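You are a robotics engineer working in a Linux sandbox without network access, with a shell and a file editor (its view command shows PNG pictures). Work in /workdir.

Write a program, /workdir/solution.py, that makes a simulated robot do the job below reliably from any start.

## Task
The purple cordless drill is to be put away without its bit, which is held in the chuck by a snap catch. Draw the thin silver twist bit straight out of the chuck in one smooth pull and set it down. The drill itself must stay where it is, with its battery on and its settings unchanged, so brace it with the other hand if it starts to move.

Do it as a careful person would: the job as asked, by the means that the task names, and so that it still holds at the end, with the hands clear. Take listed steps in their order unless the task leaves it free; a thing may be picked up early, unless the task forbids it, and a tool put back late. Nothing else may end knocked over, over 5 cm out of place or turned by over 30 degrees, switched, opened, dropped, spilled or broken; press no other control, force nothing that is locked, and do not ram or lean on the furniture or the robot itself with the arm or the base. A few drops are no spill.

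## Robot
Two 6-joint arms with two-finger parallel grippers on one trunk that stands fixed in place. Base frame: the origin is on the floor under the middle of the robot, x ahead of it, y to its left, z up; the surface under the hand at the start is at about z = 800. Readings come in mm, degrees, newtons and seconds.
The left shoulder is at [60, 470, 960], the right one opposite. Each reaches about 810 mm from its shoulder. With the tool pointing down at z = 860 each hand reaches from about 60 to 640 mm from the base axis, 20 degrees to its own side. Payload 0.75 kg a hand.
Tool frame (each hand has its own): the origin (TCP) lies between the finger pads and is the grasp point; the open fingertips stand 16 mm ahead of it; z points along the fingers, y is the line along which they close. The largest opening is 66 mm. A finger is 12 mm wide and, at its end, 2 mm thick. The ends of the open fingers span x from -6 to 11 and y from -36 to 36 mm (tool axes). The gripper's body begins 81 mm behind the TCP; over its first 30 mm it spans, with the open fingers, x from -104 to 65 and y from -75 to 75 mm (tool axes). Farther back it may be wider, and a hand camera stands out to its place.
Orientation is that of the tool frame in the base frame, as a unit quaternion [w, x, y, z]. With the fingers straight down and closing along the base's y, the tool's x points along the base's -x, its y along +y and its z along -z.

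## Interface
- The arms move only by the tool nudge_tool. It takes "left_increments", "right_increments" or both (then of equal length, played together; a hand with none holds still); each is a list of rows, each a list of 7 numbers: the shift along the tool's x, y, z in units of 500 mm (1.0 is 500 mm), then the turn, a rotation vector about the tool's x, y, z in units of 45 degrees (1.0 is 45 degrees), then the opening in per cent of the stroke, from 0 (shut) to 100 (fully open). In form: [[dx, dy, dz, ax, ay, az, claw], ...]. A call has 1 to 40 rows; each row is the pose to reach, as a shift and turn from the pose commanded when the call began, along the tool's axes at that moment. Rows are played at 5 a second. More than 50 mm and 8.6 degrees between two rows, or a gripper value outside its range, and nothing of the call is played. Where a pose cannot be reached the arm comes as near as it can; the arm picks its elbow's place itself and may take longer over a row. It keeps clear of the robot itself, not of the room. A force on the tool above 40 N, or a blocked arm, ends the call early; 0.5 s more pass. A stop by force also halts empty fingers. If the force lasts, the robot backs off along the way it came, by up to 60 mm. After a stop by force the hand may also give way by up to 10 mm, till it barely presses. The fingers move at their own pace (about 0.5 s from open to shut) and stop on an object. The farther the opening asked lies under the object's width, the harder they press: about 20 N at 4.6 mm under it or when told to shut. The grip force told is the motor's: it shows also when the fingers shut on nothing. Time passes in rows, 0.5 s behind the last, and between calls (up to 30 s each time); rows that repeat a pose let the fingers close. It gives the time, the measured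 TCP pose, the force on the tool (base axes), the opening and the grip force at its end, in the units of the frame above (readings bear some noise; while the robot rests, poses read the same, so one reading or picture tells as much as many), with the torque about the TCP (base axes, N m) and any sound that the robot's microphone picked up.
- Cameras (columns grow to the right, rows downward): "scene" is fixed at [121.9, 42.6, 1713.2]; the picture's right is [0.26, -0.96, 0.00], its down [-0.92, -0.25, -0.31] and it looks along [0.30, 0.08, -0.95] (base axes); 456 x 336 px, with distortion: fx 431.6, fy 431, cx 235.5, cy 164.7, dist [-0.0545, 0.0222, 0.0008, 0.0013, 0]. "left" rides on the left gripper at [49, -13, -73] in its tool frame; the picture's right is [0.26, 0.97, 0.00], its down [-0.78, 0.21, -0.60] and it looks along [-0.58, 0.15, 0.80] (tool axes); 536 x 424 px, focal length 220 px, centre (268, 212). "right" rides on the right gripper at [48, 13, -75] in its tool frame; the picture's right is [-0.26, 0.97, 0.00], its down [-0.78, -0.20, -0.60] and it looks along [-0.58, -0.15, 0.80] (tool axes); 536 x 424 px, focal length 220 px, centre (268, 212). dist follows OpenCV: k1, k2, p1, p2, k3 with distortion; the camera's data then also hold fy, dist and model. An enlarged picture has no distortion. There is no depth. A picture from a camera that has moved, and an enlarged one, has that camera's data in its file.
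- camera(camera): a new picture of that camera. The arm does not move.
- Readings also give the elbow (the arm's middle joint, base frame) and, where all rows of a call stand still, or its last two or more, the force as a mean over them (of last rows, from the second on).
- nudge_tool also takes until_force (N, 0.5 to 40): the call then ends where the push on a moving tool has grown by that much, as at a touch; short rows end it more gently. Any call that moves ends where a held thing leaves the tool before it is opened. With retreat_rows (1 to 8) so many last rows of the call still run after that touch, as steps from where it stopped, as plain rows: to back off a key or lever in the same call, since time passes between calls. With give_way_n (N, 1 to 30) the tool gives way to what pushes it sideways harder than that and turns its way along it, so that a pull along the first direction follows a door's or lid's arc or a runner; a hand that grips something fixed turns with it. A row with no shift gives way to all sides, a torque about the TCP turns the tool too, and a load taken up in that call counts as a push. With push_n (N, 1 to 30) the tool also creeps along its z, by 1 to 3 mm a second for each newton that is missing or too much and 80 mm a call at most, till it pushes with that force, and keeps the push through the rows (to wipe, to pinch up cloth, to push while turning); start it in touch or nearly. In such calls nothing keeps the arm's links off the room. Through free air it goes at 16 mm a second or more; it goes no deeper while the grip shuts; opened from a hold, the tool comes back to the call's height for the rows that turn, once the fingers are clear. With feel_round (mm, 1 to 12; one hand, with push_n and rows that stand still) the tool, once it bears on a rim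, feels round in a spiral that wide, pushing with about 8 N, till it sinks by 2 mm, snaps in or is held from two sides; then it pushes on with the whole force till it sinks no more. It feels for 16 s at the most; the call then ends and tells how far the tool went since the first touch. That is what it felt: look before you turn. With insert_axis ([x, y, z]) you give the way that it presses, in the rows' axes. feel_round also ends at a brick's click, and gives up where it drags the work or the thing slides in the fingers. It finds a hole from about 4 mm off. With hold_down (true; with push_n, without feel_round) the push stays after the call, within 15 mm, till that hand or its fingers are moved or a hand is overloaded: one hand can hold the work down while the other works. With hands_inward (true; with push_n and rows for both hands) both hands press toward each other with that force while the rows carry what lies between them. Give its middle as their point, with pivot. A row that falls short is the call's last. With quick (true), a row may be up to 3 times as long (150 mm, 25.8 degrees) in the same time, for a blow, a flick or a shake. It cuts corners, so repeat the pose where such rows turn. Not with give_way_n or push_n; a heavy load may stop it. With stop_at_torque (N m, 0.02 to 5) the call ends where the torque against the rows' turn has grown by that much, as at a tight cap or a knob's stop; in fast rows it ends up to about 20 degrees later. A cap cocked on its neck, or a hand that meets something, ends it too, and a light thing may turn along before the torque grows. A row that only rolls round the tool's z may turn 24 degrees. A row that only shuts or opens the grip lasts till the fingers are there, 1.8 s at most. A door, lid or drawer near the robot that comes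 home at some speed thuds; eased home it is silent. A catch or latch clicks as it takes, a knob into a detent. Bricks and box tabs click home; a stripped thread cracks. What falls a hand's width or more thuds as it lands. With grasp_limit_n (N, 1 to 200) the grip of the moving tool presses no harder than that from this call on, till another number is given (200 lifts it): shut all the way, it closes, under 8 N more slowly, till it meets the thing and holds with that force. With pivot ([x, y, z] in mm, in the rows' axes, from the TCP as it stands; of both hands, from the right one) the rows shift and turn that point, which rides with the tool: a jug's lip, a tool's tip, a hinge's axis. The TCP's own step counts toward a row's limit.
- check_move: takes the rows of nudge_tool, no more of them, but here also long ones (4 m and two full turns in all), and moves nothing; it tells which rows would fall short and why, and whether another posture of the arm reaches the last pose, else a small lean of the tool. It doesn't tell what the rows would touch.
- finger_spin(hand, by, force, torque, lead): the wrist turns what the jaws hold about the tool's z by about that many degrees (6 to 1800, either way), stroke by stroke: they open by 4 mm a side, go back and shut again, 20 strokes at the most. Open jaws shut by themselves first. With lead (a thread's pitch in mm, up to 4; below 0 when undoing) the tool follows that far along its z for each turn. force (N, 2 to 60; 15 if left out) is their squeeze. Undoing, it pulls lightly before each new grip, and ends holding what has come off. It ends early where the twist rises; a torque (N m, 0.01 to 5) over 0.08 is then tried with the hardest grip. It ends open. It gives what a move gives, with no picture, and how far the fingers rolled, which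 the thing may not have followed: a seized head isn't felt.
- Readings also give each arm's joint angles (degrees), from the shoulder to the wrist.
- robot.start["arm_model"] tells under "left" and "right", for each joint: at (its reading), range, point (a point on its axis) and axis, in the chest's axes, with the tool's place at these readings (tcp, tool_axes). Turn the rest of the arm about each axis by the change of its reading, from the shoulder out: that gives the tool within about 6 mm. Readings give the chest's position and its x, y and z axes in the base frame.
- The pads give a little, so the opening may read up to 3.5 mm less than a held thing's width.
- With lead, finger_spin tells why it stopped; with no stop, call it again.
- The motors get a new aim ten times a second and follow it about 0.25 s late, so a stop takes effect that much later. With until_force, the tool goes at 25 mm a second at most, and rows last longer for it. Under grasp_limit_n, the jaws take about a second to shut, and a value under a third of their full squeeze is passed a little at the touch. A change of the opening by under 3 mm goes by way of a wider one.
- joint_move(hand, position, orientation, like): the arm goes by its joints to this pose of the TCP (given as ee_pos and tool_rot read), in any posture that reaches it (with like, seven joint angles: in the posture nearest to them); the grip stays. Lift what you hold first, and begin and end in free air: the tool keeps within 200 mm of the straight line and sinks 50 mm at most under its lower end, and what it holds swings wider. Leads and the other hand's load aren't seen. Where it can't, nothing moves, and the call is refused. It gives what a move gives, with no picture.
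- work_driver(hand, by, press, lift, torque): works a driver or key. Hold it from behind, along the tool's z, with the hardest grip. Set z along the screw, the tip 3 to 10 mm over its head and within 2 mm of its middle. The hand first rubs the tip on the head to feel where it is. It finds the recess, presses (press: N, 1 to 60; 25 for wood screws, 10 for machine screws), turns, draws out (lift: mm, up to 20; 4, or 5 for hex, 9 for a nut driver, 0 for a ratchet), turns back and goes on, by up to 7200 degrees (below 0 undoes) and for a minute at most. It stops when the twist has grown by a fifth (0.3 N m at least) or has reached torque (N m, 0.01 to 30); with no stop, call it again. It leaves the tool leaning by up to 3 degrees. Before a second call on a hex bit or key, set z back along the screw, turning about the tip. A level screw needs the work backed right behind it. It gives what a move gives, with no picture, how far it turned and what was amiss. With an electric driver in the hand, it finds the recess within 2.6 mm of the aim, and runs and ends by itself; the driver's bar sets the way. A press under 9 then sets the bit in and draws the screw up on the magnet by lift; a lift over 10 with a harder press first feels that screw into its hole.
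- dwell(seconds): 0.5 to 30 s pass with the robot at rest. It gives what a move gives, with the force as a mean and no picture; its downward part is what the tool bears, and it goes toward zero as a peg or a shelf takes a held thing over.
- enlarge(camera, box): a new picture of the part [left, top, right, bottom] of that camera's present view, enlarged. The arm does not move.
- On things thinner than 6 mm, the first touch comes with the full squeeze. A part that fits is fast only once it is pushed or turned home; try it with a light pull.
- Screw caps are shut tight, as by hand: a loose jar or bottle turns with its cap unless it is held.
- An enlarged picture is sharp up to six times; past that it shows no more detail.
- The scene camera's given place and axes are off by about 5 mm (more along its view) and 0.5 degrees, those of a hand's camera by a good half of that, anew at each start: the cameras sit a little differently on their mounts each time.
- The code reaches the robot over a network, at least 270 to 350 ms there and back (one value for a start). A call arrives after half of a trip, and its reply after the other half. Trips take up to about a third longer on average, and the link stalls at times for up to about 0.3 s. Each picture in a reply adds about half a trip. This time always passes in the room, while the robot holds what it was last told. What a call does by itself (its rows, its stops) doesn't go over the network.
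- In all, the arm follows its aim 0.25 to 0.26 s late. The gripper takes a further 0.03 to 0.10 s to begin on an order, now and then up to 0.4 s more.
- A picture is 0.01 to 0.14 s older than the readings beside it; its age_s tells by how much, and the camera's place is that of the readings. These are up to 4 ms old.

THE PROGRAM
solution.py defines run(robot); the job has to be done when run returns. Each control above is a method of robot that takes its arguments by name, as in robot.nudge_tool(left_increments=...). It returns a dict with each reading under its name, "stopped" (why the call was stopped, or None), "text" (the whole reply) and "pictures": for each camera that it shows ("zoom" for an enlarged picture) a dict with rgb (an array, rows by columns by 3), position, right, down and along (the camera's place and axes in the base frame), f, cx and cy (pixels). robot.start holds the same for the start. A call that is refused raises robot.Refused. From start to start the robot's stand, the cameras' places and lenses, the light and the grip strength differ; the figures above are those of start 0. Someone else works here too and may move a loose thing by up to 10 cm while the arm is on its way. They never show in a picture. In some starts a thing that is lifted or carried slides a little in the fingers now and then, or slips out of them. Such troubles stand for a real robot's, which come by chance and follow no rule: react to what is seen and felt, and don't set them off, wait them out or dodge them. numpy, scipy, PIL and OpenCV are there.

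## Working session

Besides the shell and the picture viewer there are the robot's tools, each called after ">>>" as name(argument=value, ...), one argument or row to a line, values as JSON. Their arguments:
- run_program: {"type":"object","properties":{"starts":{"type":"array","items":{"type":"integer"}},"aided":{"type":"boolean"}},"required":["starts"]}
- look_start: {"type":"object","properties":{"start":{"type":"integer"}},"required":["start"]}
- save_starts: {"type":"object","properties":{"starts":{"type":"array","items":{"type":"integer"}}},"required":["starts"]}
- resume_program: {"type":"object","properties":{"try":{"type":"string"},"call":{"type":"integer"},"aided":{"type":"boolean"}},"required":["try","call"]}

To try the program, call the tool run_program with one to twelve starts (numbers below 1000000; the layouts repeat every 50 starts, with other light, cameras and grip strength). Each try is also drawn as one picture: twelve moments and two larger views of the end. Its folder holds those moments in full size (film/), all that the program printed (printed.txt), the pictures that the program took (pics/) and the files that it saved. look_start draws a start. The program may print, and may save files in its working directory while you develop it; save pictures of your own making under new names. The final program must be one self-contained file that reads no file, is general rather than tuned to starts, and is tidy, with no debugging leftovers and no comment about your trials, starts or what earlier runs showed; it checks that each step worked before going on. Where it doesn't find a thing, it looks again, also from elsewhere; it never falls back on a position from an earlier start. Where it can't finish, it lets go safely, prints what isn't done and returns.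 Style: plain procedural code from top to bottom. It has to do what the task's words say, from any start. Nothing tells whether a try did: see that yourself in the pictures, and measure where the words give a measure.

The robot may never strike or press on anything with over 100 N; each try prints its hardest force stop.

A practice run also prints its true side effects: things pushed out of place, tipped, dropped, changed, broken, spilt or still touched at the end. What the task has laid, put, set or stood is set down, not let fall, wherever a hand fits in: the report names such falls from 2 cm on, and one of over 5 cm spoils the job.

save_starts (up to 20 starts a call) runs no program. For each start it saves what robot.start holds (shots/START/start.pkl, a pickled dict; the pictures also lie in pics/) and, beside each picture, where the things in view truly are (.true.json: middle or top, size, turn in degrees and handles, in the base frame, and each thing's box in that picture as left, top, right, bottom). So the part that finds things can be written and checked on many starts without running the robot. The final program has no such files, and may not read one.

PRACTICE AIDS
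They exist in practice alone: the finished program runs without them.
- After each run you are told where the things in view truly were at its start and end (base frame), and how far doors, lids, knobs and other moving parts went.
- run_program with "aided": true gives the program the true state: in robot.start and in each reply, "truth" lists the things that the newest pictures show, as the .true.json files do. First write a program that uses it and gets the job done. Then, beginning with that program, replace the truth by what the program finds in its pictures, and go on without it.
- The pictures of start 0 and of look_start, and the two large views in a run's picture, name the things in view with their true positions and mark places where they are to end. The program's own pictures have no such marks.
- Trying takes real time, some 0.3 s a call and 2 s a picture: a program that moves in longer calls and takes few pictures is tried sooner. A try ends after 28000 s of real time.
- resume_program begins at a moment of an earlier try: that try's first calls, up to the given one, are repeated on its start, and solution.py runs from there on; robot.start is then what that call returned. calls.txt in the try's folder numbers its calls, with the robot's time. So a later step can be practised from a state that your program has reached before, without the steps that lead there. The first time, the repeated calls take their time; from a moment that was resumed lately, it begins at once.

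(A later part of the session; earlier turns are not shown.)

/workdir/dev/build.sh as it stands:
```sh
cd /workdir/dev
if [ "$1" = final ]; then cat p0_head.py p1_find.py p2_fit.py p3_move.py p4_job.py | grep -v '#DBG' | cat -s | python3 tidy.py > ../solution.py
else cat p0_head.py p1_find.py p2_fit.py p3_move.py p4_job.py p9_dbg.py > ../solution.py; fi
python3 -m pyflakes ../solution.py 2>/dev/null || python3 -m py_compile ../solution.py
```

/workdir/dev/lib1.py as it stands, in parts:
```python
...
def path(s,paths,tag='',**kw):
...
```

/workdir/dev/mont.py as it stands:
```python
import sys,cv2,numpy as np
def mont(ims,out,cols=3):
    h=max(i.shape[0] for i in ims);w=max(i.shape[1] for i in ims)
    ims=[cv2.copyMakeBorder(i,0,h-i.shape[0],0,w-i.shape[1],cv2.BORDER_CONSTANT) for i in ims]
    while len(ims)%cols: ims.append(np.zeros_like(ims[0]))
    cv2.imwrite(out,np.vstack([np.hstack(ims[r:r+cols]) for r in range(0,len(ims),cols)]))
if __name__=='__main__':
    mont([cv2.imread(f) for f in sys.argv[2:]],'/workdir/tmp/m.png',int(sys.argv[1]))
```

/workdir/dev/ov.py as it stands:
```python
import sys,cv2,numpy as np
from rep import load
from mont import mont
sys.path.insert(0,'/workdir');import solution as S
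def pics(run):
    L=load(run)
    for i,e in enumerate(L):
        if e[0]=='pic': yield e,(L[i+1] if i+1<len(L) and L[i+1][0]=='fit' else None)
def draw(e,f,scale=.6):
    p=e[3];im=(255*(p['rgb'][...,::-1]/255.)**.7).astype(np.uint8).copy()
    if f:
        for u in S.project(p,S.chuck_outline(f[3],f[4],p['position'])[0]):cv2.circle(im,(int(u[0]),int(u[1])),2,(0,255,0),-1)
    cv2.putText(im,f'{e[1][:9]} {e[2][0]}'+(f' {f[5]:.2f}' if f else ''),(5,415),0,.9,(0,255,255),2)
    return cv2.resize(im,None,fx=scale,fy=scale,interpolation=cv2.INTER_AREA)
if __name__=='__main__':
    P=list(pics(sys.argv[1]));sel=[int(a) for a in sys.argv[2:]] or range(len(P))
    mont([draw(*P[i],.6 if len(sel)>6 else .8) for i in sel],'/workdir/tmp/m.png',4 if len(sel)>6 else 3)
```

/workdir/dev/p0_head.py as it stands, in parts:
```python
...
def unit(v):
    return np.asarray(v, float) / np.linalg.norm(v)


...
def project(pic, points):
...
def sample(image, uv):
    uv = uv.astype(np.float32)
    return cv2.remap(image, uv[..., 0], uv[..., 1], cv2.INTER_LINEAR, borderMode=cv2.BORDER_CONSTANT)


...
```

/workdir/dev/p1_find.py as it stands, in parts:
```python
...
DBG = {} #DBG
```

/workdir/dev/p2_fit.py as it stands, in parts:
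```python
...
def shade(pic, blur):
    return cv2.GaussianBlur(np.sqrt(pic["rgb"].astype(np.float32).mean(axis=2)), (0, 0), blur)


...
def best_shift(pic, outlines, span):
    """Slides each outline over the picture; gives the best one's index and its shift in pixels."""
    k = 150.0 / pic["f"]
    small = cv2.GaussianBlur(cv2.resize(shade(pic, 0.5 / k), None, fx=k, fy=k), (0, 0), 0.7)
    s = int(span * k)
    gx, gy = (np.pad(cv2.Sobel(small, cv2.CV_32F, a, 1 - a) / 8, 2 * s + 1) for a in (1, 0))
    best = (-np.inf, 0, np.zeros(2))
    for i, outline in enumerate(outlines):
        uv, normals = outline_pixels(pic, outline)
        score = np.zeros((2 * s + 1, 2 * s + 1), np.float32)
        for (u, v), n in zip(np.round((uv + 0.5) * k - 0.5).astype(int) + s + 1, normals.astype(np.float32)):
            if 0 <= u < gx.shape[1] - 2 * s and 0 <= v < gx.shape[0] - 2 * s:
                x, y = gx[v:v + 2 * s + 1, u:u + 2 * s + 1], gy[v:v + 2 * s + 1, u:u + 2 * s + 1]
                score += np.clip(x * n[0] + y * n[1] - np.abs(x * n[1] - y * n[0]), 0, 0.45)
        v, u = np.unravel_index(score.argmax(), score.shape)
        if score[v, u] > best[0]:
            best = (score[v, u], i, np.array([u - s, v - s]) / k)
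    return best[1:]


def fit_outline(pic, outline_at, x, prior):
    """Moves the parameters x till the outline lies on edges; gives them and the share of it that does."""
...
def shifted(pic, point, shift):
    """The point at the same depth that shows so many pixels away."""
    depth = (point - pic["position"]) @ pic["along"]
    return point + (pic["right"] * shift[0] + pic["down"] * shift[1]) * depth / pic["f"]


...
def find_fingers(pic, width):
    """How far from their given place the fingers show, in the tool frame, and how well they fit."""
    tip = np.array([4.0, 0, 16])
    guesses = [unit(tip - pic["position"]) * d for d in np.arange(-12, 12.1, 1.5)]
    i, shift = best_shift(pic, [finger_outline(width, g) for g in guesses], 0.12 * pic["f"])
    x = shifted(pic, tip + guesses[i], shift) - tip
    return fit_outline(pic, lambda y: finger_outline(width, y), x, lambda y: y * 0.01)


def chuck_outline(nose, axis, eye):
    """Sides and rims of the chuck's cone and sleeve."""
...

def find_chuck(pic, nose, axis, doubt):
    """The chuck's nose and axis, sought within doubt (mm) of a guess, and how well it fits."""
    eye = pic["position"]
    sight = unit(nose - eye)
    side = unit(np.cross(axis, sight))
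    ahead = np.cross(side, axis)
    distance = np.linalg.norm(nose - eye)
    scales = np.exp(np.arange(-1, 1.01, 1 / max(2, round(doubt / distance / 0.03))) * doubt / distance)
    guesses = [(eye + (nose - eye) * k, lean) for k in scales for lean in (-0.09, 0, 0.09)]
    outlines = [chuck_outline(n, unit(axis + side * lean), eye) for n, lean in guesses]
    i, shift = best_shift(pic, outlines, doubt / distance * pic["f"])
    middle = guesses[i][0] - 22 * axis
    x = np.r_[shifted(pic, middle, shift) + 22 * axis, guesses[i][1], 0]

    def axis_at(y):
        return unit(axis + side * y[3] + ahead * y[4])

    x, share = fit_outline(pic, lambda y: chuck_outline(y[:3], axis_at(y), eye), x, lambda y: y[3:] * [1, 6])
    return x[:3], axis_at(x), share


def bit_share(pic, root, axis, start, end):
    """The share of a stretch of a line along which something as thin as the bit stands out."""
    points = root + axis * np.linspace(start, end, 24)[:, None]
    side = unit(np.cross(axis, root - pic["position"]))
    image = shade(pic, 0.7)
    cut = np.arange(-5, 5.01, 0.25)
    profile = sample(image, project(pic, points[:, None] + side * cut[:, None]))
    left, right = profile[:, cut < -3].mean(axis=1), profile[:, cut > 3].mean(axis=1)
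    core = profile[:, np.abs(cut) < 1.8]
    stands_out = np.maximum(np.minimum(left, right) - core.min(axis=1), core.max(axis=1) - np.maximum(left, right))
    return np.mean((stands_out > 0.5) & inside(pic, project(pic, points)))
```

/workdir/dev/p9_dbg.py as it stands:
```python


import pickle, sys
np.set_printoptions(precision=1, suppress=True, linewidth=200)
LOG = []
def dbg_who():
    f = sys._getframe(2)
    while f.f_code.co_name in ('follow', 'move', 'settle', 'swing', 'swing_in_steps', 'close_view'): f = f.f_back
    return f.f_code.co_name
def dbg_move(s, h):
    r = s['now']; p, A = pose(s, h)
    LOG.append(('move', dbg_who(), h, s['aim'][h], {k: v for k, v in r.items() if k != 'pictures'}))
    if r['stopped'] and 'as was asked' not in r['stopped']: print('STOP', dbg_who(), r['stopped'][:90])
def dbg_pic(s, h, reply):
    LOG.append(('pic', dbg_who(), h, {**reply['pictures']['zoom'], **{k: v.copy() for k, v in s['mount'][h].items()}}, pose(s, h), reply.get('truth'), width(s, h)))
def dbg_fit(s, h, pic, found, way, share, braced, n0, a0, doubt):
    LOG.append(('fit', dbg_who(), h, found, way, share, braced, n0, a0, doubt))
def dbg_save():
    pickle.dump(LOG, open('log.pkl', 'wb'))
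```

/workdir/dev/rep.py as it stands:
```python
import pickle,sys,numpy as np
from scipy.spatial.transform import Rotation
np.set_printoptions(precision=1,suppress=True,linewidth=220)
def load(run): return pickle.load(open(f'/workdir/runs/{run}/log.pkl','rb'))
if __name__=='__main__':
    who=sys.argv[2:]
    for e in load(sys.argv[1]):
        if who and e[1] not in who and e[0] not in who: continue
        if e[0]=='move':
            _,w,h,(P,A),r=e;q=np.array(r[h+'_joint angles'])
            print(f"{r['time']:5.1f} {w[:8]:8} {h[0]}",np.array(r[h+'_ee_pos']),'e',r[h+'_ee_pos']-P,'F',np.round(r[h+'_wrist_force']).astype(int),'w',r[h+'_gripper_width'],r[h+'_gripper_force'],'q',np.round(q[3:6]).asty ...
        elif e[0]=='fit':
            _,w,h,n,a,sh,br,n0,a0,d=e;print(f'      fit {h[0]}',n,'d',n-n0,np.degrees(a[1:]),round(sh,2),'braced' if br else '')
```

```bash
cd /workdir/dev; python3 rep.py 036_start27 | head -34; python3 ov.py 036_start27 0 1 2 3 4 5 7 8 9 13 14 15
```

```text
  2.6 park     l [ 313.6  640.7 1123.6] e [ 3.6  0.7 -6.4] F [12  6 10] w 66.0 0.0 q [94  0 92] 
  4.3 park     r [ 302.5 -326.4 1123.8] e [ 2.5  3.6 -6.2] F [10  7 10] w 66.2 0.0 q [98  0 93] 
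  7.5 surround l [ 425.6  179.9 1110.4] e [ 0.6  1.9 -1.6] F [2 0 7] w 66.0 0.2 q [103   0  36] 
 10.0 surround l [ 426.5  178.7 1111.2] e [ 1.5  0.7 -0.8] F [ 2 -2  7] w 66.0 0.2 q [131   1 -38] 
 13.3 surround l [441.2 168.  987.2] e [-1.8  1.  -5.3] F [-6  4  7] w 66.0 0.1 q [134   0 -70] 
      fit l [ 22.3 -39.2  68.3] d [ 13.4 -38.  -32.5] [-1.9 -1.5] 0.32 
 15.5 sight_ch l [432.1 174.6 980.6] e [ 0.7 -1.6 -9.6] F [ 7 -6 -1] w 66.0 0.1 q [137   0 -72] 
      fit l [ 11.7 -83.2 205.9] d [  8.1 -81.7  93. ] [-2.5 -1.9] 0.93 
 20.8 surround l [ 501.    27.8 1018.2] e [-0.6  3.6 -9.1] F [-13  14   2] w 66.0 0.2 q [101   0 -53] 
      fit l [  4628513.   12427315.3 -91364792.6] d [  4628495.4  12427317.9 -91364849.7] [-0.4  0.1] 0.0 
 22.8 sight_ch l [ 494.4   34.7 1004.6] e [  3.1  -0.  -19.6] F [ 12 -10  -3] w 66.0 0.0 q [104   0 -55] 
      fit l [-7.9e+09  1.4e+10  3.8e+10] d [-7.9e+09  1.4e+10  3.8e+10] [-0.1 -0.8] 0.46 
 24.9 sight_ch l [484.1  44.6 995.9] e [  3.2  -0.6 -25.3] F [ 12 -12  -8] w 66.0 0.0 q [108   0 -57] 
      fit l [-35.4  26.5 107.5] d [-33.4  31.4  22.9] [-2.9 -0.4] 0.41 
 27.1 park     l [ 466.3   61.  1033.4] e [  2.6  -1.6 -22.7] F [ 11 -11  -9] w 66.0 0.2 q [113   0 -55] 
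 28.6 park     l [ 435.1   90.1 1082. ] e [  2.3  -3.9 -18. ] F [ 10 -11  -6] w 66.0 0.1 q [121   0 -51] 
 30.8 park     l [ 374.1  364.8 1110.9] e [ 2.7 -2.2 -4.1] F [11 -4  4] w 66.0 0.1 q [142  -1   7] 
 32.9 park     l [ 309.1  638.1 1123.5] e [-0.9 -1.9 -6.5] F [ -6  -6 -11] w 66.0 0.0 q [122   0  52] 
 34.1 park     r [ 301.1 -328.7 1123.4] e [ 1.1  1.3 -6.6] F [4 3 0] w 66.2 0.0 q [98  0 92] 
 37.4 surround l [ 427.7  181.  1102.8] e [-1.3  3.4 -9.2] F [-11   9  -5] w 66.0 0.0 q [103   0  36] 
 40.0 surround l [ 430.6  177.5 1109.3] e [ 1.6 -0.1 -2.7] F [ 3 -4  7] w 66.0 0.1 q [131   1 -37] 
 43.1 surround l [445.8 167.7 989.2] e [-1.4  1.  -4. ] F [0 2 6] w 66.0 0.0 q [134   0 -69] 
      fit l [ 24.3 -39.7  64.1] d [ 13.9 -38.5 -36.1] [-3.2 -1.2] 0.27 
 45.4 sight_ch l [436.2 174.9 980.6] e [  0.7  -1.  -10.5] F [ 8 -7 -2] w 66.0 0.0 q [136   0 -71] 
      fit l [ 10.7 -89.5 209.4] d [  8.4 -86.9  96.1] [-3.2 -1.2] 0.89 
 51.1 surround l [ 508.7   23.3 1019.2] e [  2.5   5.6 -10.5] F [-12  14   3] w 66.0 0.0 q [ 99   0 -50] 
      fit l [  2053309.1   7496624.3 -58760080.4] d [  2053291.8   7496630.4 -58760136.5] [0.  0.3] 0.0 
 53.1 sight_ch l [ 501.1   29.  1005.6] e [  5.2   0.7 -21.4] F [ 13 -10  -4] w 66.0 0.1 q [102   0 -52] 
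      fit l [1924.6 3679.9 6829.6] d [1920.3 3686.  6761.9] [-0.1 -0.5] 0.0 
 55.1 sight_ch l [489.7  39.  999.2] e [  4.1   0.2 -25. ] F [ 14 -11  -6] w 66.0 0.1 q [106   0 -54] 
      fit l [-36.   36.1 121.9] d [-35.5  41.5  38.3] [-3.3 -5.9] 0.46 
 57.4 park     l [ 472.1   53.5 1037.1] e [  3.7  -2.9 -22.6] F [ 11 -12  -8] w 66.0 0.2 q [111   0 -52] 
 58.9 park     l [ 440.4   83.6 1082.1] e [  2.9  -4.4 -17.9] F [ 10 -11  -6] w 66.0 0.0 q [119  -1 -48] 
 61.2 park     l [ 376.4  362.4 1110.8] e [ 2.7 -1.6 -4.2] F [11 -5  4] w 66.0 0.1 q [141   0   8] Exception ignored on flushing sys.stdout:
BrokenPipeError: [Errno 32] Broken pipe
Traceback (most recent call last):
  File "/workdir/dev/ov.py", line 17, in <module>
    mont([draw(*P[i],.6 if len(sel)>6 else .8) for i in sel],'/workdir/tmp/m.png',4 if len(sel)>6 else 3)
          ~~~~^^^^^^^^^^^^^^^^^^^^^^^^^^^^^^^^
  File "/workdir/dev/ov.py", line 12, in draw
    for u in S.project(p,S.chuck_outline(f[3],f[4],p['position'])[0]):cv2.circle(im,(int(u[0]),int(u[1])),2,(0,255,0),-1)
                                                                      ~~~~~~~~~~^^^^^^^^^^^^^^^^^^^^^^^^^^^^^^^^^^^^^^^^^
cv2.error: OpenCV(4.12.0) :-1: error: (-5:Bad argument) in function 'circle'
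> Overload resolution failed:
>  - Can't parse 'center'. Sequence item with index 0 has a wrong type
>  - Can't parse 'center'. Sequence item with index 0 has a wrong type
```

View /workdir/tmp/m.png

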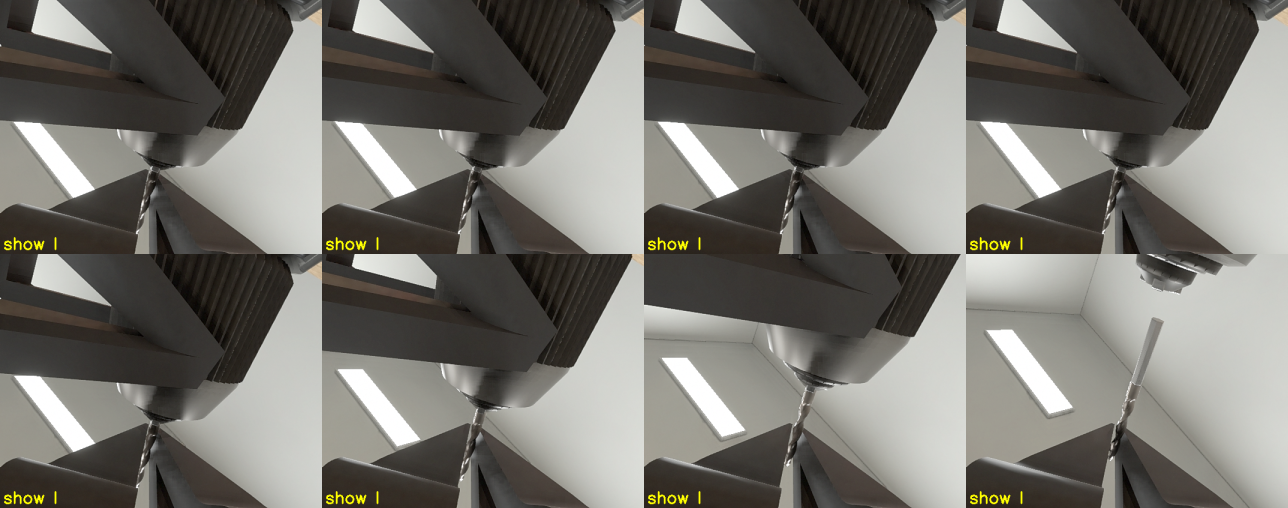

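```bash
cd /workdir/dev; sed -i 's/cv2.circle(im,(int(u\[0\]),int(u\[1\]))/cv2.circle(im,tuple(int(v) for v in np.clip(np.nan_to_num(u),-9,9999))/' ov.py; python3 ov.py 036_start27 0 1 2 3 7 8 13 14 15 16 17 18; python3 rep.py 036_start27 fit | tail -10
```

```text
      fit l [-36.   36.1 121.9] d [-35.5  41.5  38.3] [-3.3 -5.9] 0.46 
      fit l [  61.3  249.5 -925.6] d [   54.8   249.9 -1026.4] [ 0.3 -1.4] 0.0 
      fit l [ 15.3 -64.8 101.5] d [ 13.9 -63.3 -11. ] [-3.5 -1.5] 0.86 
      fit l [16.5  5.5 61.4] d [-5.1  6.3  4.9] [-1.3  0.5] 0.93 
      fit l [15.   7.2 22. ] d [0.3 5.7 0.7] [-0.7 -0.1] 0.86 
      fit l [15.7  3.9  2.6] d [0.3 2.7 0.5] [-0.2 -0.2] 0.77 
      fit r [ 4.  -9.8 93.5] d [  3.4 -10.2  -8.1] [ 4.1 13.7] 0.98 
      fit r [10.8 -3.1 55.1] d [0.1 0.7 0.6] [-0.5 15. ] 1.0 
      fit r [10.6 -0.  22.2] d [-0.2  0.7  0.5] [-0.2 15.1] 0.91 
      fit r [11.   1.3  3.7] d [-0.4  0.3  0. ] [ 0.1 14.5] 0.91 
```

View /workdir/tmp/m.png

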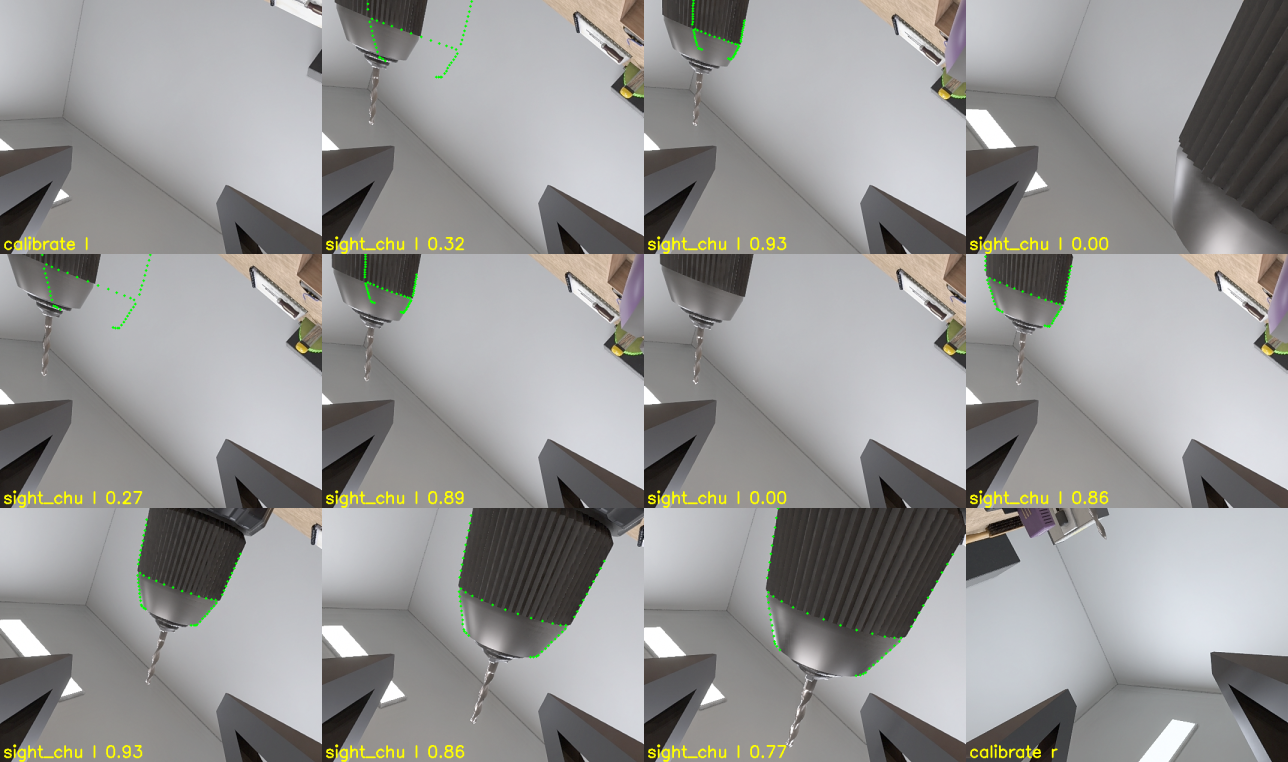

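```bash
cd /workdir/dev; python3 - <<'EOF'
s=open('p2_fit.py').read()
s=s.replace("score += np.clip(x * n[0] + y * n[1] - np.abs(x * n[1] - y * n[0]), 0, 0.45)","score += np.sqrt(np.clip(x * n[0] + y * n[1] - np.abs(x * n[1] - y * n[0]), 0, 1.5))")
a=s.index('def find_chuck');b=s.index('def bit_share')
s=s[:a]+'''def sleeve_contrast(pic, nose, axis):
    """How much darker the sleeve is than what lies beside it, on the side where that is less."""
    side = unit(np.cross(axis, nose - pic["position"]))
    rows = nose + axis * np.linspace(-36, -25, 5)[:, None, None]
    uv = project(pic, rows + side * np.array([-27, -16, 16, 27])[:, None])
    level = np.median(sample(shade(pic, 1.5), uv), axis=0)
    return min(level[0] - level[1], level[3] - level[2])


def find_chuck(pic, nose, axis, across, deep):
    """The chuck's nose and axis, sought so many mm across and along the line of sight from a guess, or None."""
    eye = pic["position"]
    side = unit(np.cross(axis, nose - eye))
    ahead = np.cross(side, axis)
    distance = np.linalg.norm(nose - eye)
    scales = np.exp(np.linspace(-1, 1, 2 * max(2, round(deep / distance / 0.03)) + 1) * deep / distance)
    best = None
    for offset in np.linspace(-1, 1, 2 * round(across / 40) + 1)[::2 if across < 20 else 1] * max(across - 20, 0):
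        guesses = [(eye + (nose + side * offset - eye) * k, lean) for k in scales for lean in (-0.09, 0, 0.09)]
        outlines = [chuck_outline(n, unit(axis + side * lean), eye) for n, lean in guesses]
        score, i, shift = best_shift(pic, outlines, min(across, 40) / distance * pic["f"])
        if best is None or score > best[0]:
            best = (score, np.r_[shifted(pic, guesses[i][0] - 22 * axis, shift) + 22 * axis, guesses[i][1], 0])
    first = best[1]

    def axis_at(y):
        return unit(axis + side * y[3] + ahead * y[4])

    x, share = fit_outline(pic, lambda y: chuck_outline(y[:3], axis_at(y), eye), first,
                           lambda y: np.r_[(y[:3] - first[:3]) * 0.02, y[3:] * [1, 6]])
    contrast = sleeve_contrast(pic, x[:3], axis_at(x))
    DBG.update(fit=(x[:3], axis_at(x), share, contrast)) #DBG
    if share > 0.65 and contrast > 1.5 and abs((x[:3] - nose) @ ahead) < deep + 10:
        return x[:3], axis_at(x)
    return None


'''+s[b:]
s=s.replace('''gives the best one's index and its shift in pixels."""''','''gives the best score, that outline's index and its shift in pixels."""''').replace("    return best[1:]\n","    return best\n").replace("    i, shift = best_shift(pic, [finger_outline","    _, i, shift = best_shift(pic, [finger_outline")
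open('p2_fit.py','w').write(s)
EOF
sh build.sh; cat > tf.py <<'EOF'
import sys,glob,os,numpy as np,time
from rep import load
sys.path.insert(0,'/workdir');import solution as S
from multiprocessing import Pool
def one(run):
    L=load(run);out=[]
    for i,e in enumerate(L):
        if e[0]=='pic' and e[1]=='calibrate':
            o,sh=S.find_fingers(e[3],e[6]);out.append(f'   fingers {e[2][0]} {np.round(o,1)} {sh:.2f}')
        if e[0]=='fit' and not e[6] and L[i-1][0]=='pic':
            d=e[9];t=time.time();r=S.find_chuck(L[i-1][3],e[7],e[8],*((100,30) if d>=30 else (15,12)));n,a,sh,c=S.DBG['fit']
            if d>=30 or r is None or np.linalg.norm(n-e[3])>.6 or sh<.75 or c<3: out.append(f'   {e[2][0]} d{d} {"OK " if r else "REJ"} off {np.round(n-e[7],1)} vs old {np.round(np.clip(n-e[3],-999,999),1)} share {sh:.2f} (old {e[5]:.2f}) contrast {c:.1f} {time.time()-t:.1f}s')
    return run+'\n'+'\n'.join(out)
if __name__=='__main__':
    R=[os.path.basename(p) for a in sys.argv[1:] for p in sorted(glob.glob(f'/workdir/runs/{a}*'))]
    with Pool(4) as p: print('\n'.join(p.map(one,R)))
EOF
python3 tf.py 022 036
```

```text
022_start0
   fingers l [ 0.1  0.7 10.7] 1.00
   l d30 OK  off [ 14.1 -11.4   9.1] vs old [ 0.  -0.   0.1] share 0.89 (old 0.89) contrast 7.7 1.4s
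   fingers r [ 1.8 -0.5 -3.7] 0.75
   r d30 OK  off [  5.2 -10.7  13.5] vs old [-0. -0.  0.] share 1.00 (old 1.00) contrast 6.2 1.4s
022_start2
   fingers l [-1.  -2.6 -0.6] 0.98
   l d30 OK  off [ -4.9 -21.9 -16.9] vs old [-0. -0.  0.] share 0.96 (old 0.96) contrast 8.3 1.4s
   fingers r [2.5 0.8 1.2] 0.90
   r d30 OK  off [ 6.3 -1.   9. ] vs old [-0.   0.   0.1] share 0.98 (old 0.98) contrast 6.5 1.5s
022_start3
   fingers l [-3.5 -1.9  0.1] 0.83
   l d30 OK  off [-13.3  15.3 -11. ] vs old [ 0.   0.  -0.1] share 0.91 (old 0.91) contrast 7.0 1.4s
   fingers r [-2.   0.1 -3.5] 0.79
   r d30 OK  off [ 19.5 -44.4 -15.3] vs old [  7.1 -58.4  86.4] share 1.00 (old 0.12) contrast 6.7 1.4s
   r d30 OK  off [ 21.  -47.5 -14.8] vs old [  11.7 -105.   -85.6] share 1.00 (old 0.32) contrast 6.6 1.4s
   r d30 OK  off [ 21.4 -49.  -14.9] vs old [ 0.  0. -0.] share 1.00 (old 1.00) contrast 6.5 1.4s
036_start1
   fingers l [ 3.3 -0.  -5.6] 0.94
   l d50 OK  off [ 1.4 17.4 16.4] vs old [ 0. -0.  0.] share 1.00 (old 1.00) contrast 7.2 1.4s
   fingers r [0.5 0.8 4.4] 0.85
   r d50 OK  off [ 19.4 -32.7  -3.1] vs old [ 0.  -0.   0.1] share 0.98 (old 0.98) contrast 5.5 1.1s
036_start10
   fingers l [-2.7  1.3  4.7] 1.00
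   l d50 OK  off [-10.5  15.8   2.6] vs old [-0.  0. -0.] share 0.96 (old 0.96) contrast 7.9 1.4s
   fingers r [-1.6 -0.1  4.2] 0.85
   r d50 OK  off [ 11.9 -33.6 -12.9] vs old [ 0.   0.  -0.1] share 1.00 (old 1.00) contrast 6.0 1.3s
036_start17
   fingers l [ 3.9 -0.3 -4.7] 0.96
   l d50 OK  off [-6.7 44.8 -1.4] vs old [ 0.  -0.1 -0.1] share 0.96 (old 0.96) contrast 7.4 1.7s
   fingers r [-1.  -0.5 -0.3] 0.85
   r d50 OK  off [-8.4 11.6  4.7] vs old [-0. -0. -0.] share 1.00 (old 1.00) contrast 7.2 1.3s
036_start27
   fingers l [-0.1 -1.8  0.4] 0.98
   l d50 REJ off [ 14.  -62.3 -10.1] vs old [  0.6 -24.3  22.4] share 0.77 (old 0.32) contrast 0.0 1.5s
   l d50 REJ off [ 14.5 -64.6 -10. ] vs old [   6.4   17.1 -103. ] share 0.86 (old 0.93) contrast -5.7 1.2s
   l d12 REJ off [-16.4 -17.9  12.9] vs old [-999. -999.  999.] share 0.23 (old 0.00) contrast -0.0 0.2s
   l d12 REJ off [ -0.1   8.8 -23.1] vs old [ 999. -999. -999.] share 0.21 (old 0.46) contrast -0.5 0.2s
   l d12 REJ off [  8.8   0.2 -57.6] vs old [ 42.2 -31.2 -80.5] share 0.27 (old 0.41) contrast -0.6 0.2s
   fingers l [-0.  0. -0.] 0.96
   l d50 REJ off [ 15.2 -64.  -13.6] vs old [  1.2 -25.5  22.5] share 0.66 (old 0.27) contrast 0.0 1.4s
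   l d50 REJ off [ 15.2 -66.6 -14.1] vs old [   6.8   20.4 -110.3] share 0.86 (old 0.89) contrast 0.0 0.9s
   l d12 REJ off [ -9.6 -16.  -23.4] vs old [-999. -999.  999.] share 0.18 (old 0.00) contrast -0.2 0.2s
   l d12 REJ off [ -4.7   9.7 -30.1] vs old [-999. -999. -999.] share 0.21 (old 0.00) contrast -0.7 0.1s
   l d12 REJ off [ -4.8   9.9 -16. ] vs old [ 30.7 -31.7 -54.4] share 0.23 (old 0.46) contrast -0.5 0.1s
   fingers l [ 0.  0. -0.] 0.98
   l d50 REJ off [ 13.7 -61.4 -10.8] vs old [ -41.1 -311.2  999. ] share 0.82 (old 0.00) contrast 0.0 0.7s
   l d50 REJ off [ 13.9 -63.3 -11.1] vs old [-0.   0.  -0.1] share 0.86 (old 0.86) contrast -6.0 0.6s
   fingers r [-2.2 -1.  10.3] 0.92
   r d50 OK  off [  3.3 -10.2  -8.1] vs old [-0.  0.  0.] share 1.00 (old 0.98) contrast 6.7 0.6s
036_start3
   fingers l [-3.5 -1.8  0.1] 0.83
   l d50 OK  off [-13.7  15.7 -11.1] vs old [-0.   0.  -0.1] share 0.91 (old 0.91) contrast 7.0 1.4s
   fingers r [-2.   0.1 -3.5] 0.77
   r d50 OK  off [ 13.2 -38.4   2. ] vs old [ 0. -0.  0.] share 1.00 (old 1.00) contrast 6.6 1.0s
036_start8
   fingers l [ 3.1 -2.8  1.8] 1.00
   l d50 OK  off [7.8 7.7 9.2] vs old [ 0. -0.  0.] share 1.00 (old 1.00) contrast 7.7 1.1s
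   fingers r [ 2.6  3.7 -0.9] 0.83
   r d50 OK  off [ 11.9 -12.3   6.7] vs old [ 0. -0.  0.] share 1.00 (old 1.00) contrast 7.1 1.1s
```

```bash
cd /workdir/dev; ls -la; cat build.sh; cat p0_head.py p1_find.py
```

```text
total 6012
drwxr-xr-x 2 agent agent    4096 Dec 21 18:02 .
drwxr-xr-x 9 agent agent    4096 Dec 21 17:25 ..
-rw-r--r-- 1 agent agent     340 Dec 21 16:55 build.sh
-rw-r--r-- 1 agent agent    1117 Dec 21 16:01 e1.py
-rw-r--r-- 1 agent agent    1662 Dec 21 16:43 e10.py
-rw-r--r-- 1 agent agent    1160 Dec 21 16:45 e11.py
-rw-r--r-- 1 agent agent    1060 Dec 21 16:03 e2.py
-rw-r--r-- 1 agent agent    1075 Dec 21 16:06 e3.py
-rw-r--r-- 1 agent agent     856 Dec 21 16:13 e4.py
-rw-r--r-- 1 agent agent     523 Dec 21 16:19 e5.py
-rw-r--r-- 1 agent agent     935 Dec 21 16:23 e6.py
-rw-r--r-- 1 agent agent    1305 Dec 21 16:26 e7.py
-rw-r--r-- 1 agent agent    1371 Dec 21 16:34 e8.py
-rw-r--r-- 1 agent agent    1426 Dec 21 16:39 e9.py
-rw-r--r-- 1 agent agent    6566 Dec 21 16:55 fnd.py
-rw-r--r-- 1 agent agent    1293 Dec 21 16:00 kin.py
-rw-r--r-- 1 agent agent    5710 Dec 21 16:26 lib0.py
-rw-r--r-- 1 agent agent    2101 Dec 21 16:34 lib1.py
-rw-r--r-- 1 agent agent    1838 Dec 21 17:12 mkres.py
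-rw-r--r-- 1 agent agent     475 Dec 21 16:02 mont.py
-rw-r--r-- 1 agent agent     928 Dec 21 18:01 ov.py
-rw-r--r-- 1 agent agent    2598 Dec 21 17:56 p0_head.py
-rw-r--r-- 1 agent agent    4751 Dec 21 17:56 p1_find.py
-rw-r--r-- 1 agent agent    8591 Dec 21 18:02 p2_fit.py
-rw-r--r-- 1 agent agent    6540 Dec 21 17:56 p3_move.py
-rw-r--r-- 1 agent agent    7632 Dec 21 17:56 p4_job.py
-rw-r--r-- 1 agent agent    6725 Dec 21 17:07 p4_job_old.py.bak
-rw-r--r-- 1 agent agent     933 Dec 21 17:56 p9_dbg.py
-rw-r--r-- 1 agent agent     845 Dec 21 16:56 rep.py
-rw-r--r-- 1 agent agent    2077 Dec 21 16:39 res1.py
-rw-r--r-- 1 agent agent     647 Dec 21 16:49 sc.py
-rw-r--r-- 1 agent agent    1195 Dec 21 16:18 t1.py
-rw-r--r-- 1 agent agent    1033 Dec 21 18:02 tf.py
-rw-r--r-- 1 agent agent    1386 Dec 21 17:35 tq.py
-rw-r--r-- 1 agent agent    1300 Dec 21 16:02 v1.py
-rw-r--r-- 1 agent agent     472 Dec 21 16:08 v2.py
-rw-r--r-- 1 agent agent     866 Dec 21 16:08 v3.py
-rw-r--r-- 1 agent agent    3345 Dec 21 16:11 v4.py
-rw-r--r-- 1 agent agent    3960 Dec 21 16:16 v5.py
-rw-r--r-- 1 agent agent     744 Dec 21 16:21 v6.py
-rw-r--r-- 1 agent agent    1317 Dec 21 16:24 v7.py
-rw-r--r-- 1 agent agent     837 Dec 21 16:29 v8.py
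-rw-r--r-- 1 agent agent    8208 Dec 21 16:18 vis.py
-rw-r--r-- 1 agent agent    5721 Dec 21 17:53 x.py
-rw-r--r-- 1 agent agent     428 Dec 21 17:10 x1.py
-rw-r--r-- 1 agent agent    5614 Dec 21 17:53 x2.py
-rw-r--r-- 1 agent agent 5914733 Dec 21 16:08 zpics.pkl
cd /workdir/dev
if [ "$1" = final ]; then cat p0_head.py p1_find.py p2_fit.py p3_move.py p4_job.py | grep -v '#DBG' | cat -s | python3 tidy.py > ../solution.py
else cat p0_head.py p1_find.py p2_fit.py p3_move.py p4_job.py p9_dbg.py > ../solution.py; fi
python3 -m pyflakes ../solution.py 2>/dev/null || python3 -m py_compile ../solution.py
"""Draws the twist bit out of the purple drill's chuck and lays it on the table.

The right hand braces the drill at the chuck's sleeve and the left hand pulls. Lengths are in mm.
"""
import cv2
import numpy as np
from scipy.spatial.transform import Rotation

UP = np.array([0.0, 0.0, 1.0])
TABLE = 800.0

# The drill rests on its back and its battery, so the chuck points up and leans toward the battery.
NOSE_HEIGHT = 192.0
LEAN = np.radians(14.2)
PINCH_AT, BRACE_AT = 12.0, -28.0  # along the chuck's axis, from its nose
SLEEVE_WIDTH = 43.0

# Where the bit and the sleeve sit in the tool frame. The bit is held best just behind the raised fingertips,
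# where the fingers close to SEATED_WIDTH.
BIT_SEAT, SLEEVE_SEAT = np.array([3.8, 0.0, 2.8]), np.array([3.8, 0.0, 6.0])
SEATED_WIDTH = 1.4
FINGER_VIEW = {"left": [130, 10, 430, 247], "right": [106, 10, 406, 247]}
PARK = {"left": np.array([310.0, 640.0, 1130.0]), "right": np.array([300.0, -330.0, 1130.0])}
JOINT_STIFFNESS = np.array([136.0, 220.0, np.inf, 300.0, 150.0, 230.0, 150.0])  # N m per radian


class Trouble(Exception):
    """A step did not work."""


# Geometry

def unit(v):
    return np.asarray(v, float) / np.linalg.norm(v)


def frame(z, x):
    """Tool axes with the fingers along z and the x axis as near to x as it can be."""
    z = unit(z)
    x = unit(x - z * (x @ z))
    return np.column_stack([x, np.cross(z, x), z])


def pitched(heading, degrees):
    """Tool axes that point along a level heading and so many degrees down, the camera underneath."""
    c, s = np.cos(np.radians(degrees)), np.sin(np.radians(degrees))
    return frame(heading * c - UP * s, -heading * s - UP * c)


def project(pic, points):
    d = points - pic["position"]
    depth = np.maximum(d @ pic["along"], 1.0)
    x, y = d @ pic["right"] / depth, d @ pic["down"] / depth
    if "dist" in pic:
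        k1, k2, p1, p2, k3 = pic["dist"]
        r = np.minimum(x * x + y * y, 1.0)
        g = 1 + r * (k1 + r * (k2 + r * k3))
        x, y = x * g + 2 * p1 * x * y + p2 * (r + 2 * x * x), y * g + p1 * (r + 2 * y * y) + 2 * p2 * x * y
    return np.stack([pic["cx"] + pic["f"] * x, pic["cy"] + pic.get("fy", pic["f"]) * y], axis=-1)


def grid(*ranges):
    return np.stack(np.meshgrid(*ranges, indexing="ij"), axis=-1).astype(float)


def sample(image, uv):
    uv = uv.astype(np.float32)
    return cv2.remap(image, uv[..., 0], uv[..., 1], cv2.INTER_LINEAR, borderMode=cv2.BORDER_CONSTANT)


def inside(pic, uv):
    h, w = pic["rgb"].shape[:2]
    return (uv[..., 0] > 3) & (uv[..., 0] < w - 3) & (uv[..., 1] > 3) & (uv[..., 1] < h - 3)


# Finding the drill and a bare spot from afar

def purple_of(pic):
    r, g, b = np.moveaxis(cv2.GaussianBlur(pic["rgb"].astype(np.float32), (0, 0), 0.6) + 8, 2, 0)
    return np.clip((np.minimum(r, b) / g - 1.02) / 0.14, 0, 1) * np.clip((b / r - 0.66) / 0.1, 0, 1)


def drill_shifted(before, after, nose):
    """Whether purple shows near the drill where it did not before; an arm in the way hides some but adds none."""
    old = cv2.dilate((purple_of(before) > 0.3).astype(np.float32), np.ones((5, 5)))
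    new = cv2.erode((purple_of(after) > 0.8) * (1 - old), np.ones((2, 2)))
    span = np.arange(-300, 301, 4)
    area = sample(new, project(after, grid(nose[0] + span, nose[1] + span, [TABLE + 80])[:, :, 0])).sum() * 16
    if area > 0: print('new purple', round(float(area))) #DBG
    return area > 200


def drill_pattern():
    """Points of the drill seen from above (toward the battery, across, height) and their weights as purple."""
    purple = [grid([48, 58, 68, 78, 88], [-10, 0, 10], [74]),  # handle
              grid([102], [-24, -8, 8, 24], [95]),  # foot
              grid([152, 162], [-28, -10, 10, 28], [108])]  # battery
    other = [grid([45, 60, 75], [-42, -30, 30, 42], [62]),  # beside the handle
             grid([124, 136], [-24, 0, 24], [116]),  # grey band
             grid([-16, -4, 8], [-10, 10], [172]),  # chuck
             grid([184], [-24, 0, 24], [80]), grid([135, 160], [-54, 54], [80])]  # round the battery
    purple, other = (np.vstack([g.reshape(-1, 3) for g in part]) for part in (purple, other))
    weights = np.r_[np.full(len(purple), 1 / len(purple)), np.full(len(other), -1.5 / len(other))]
    return np.vstack([purple, other]) - [68, 0, 0], weights


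def find_drill(pic):
    """The chuck's nose and the level direction from it to the battery, or None."""
    purple = purple_of(pic)
    points, weights = drill_pattern()

    def best_of(handles, yaws):
        best = (-np.inf, None, None)
        for yaw in yaws:
            placed = handles[:, None] + Rotation.from_rotvec(UP * yaw).apply(points)
            score = sample(purple, project(pic, placed)) @ weights
            if score.max() > best[0]:
                best = (score.max(), handles[score.argmax()], yaw)
        return best

    places = grid(np.arange(150, 850, 7), np.arange(-600, 600, 7), [TABLE])[:, :, 0]
    places = places[sample(purple, project(pic, places + 74 * UP)) > 0.5]
    if len(places) == 0:
        return None
    score, handle, yaw = best_of(places, np.radians(np.arange(0, 360, 6)))
    near = np.arange(-8, 8.1, 1.0)
    score, handle, yaw = best_of(handle + grid(near, near, [0]).reshape(-1, 3), yaw + np.radians(near))
    if score < 0.88: print('drill score', round(float(score), 2)) #DBG
    if score < 0.75:
        return None
    toward = np.array([np.cos(yaw), np.sin(yaw), 0.0])
    return handle - 75 * toward + NOSE_HEIGHT * UP, toward


def find_spot(pic, nose, toward, shoulder):
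    """A bare spot of the table on the left arm's side, with room for the hand beside the drill, or None."""
    def from_drill(points):
        along = np.clip((points - nose) @ toward, -30, 140)
        return np.linalg.norm((points - nose - along[..., None] * toward)[..., :2], axis=-1)

    cell = 4.0
    span = np.arange(-460, 461, cell)
    places = grid(nose[0] + span, nose[1] + span, [TABLE])[:, :, 0]
    uv = project(pic, places)
    top = np.log(cv2.GaussianBlur(sample(pic["rgb"].astype(np.float32), uv), (0, 0), 1.5) + 8)
    ring = inside(pic, uv) & (from_drill(places) > 60) & (from_drill(places) < 130)
    if not ring.any():
        return None
    odd = top - np.median(top[ring], axis=0)
    light = odd.mean(axis=2).astype(np.float32)
    edge = np.hypot(cv2.Sobel(light, cv2.CV_32F, 1, 0), cv2.Sobel(light, cv2.CV_32F, 0, 1)) / 8
    bare = (np.abs(odd - light[..., None]).max(axis=2) < 0.09) & (np.abs(light) < 0.45) & (edge < 0.04)
    room = cv2.distanceTransform((bare & inside(pic, uv)).astype(np.uint8), cv2.DIST_L2, 5) * cell
    patches = cv2.connectedComponents((room > 20).astype(np.uint8))[1]
    reach = np.linalg.norm((places - shoulder)[..., :2], axis=-1)
    wrists = places + (shoulder - places) * (100 / np.maximum(reach, 100))[..., None]
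    clearance = np.minimum(from_drill(places), from_drill(wrists))
    allowed = (np.isin(patches, patches[ring]) & (room > 40) & (clearance > 120) & (reach > 280) & (reach < 500)
               & (places[..., 1] > nose[1] + 110))
    DBG.update(bare=bare, room=room, top=top, allowed=allowed) #DBG
    if not allowed.any():
        return None
    merit = np.minimum(room, 85) + 0.5 * np.minimum(clearance, 160) - 0.1 * np.linalg.norm(places - nose, axis=-1)
    return places[allowed][merit[allowed].argmax()]

DBG = {} #DBG
```

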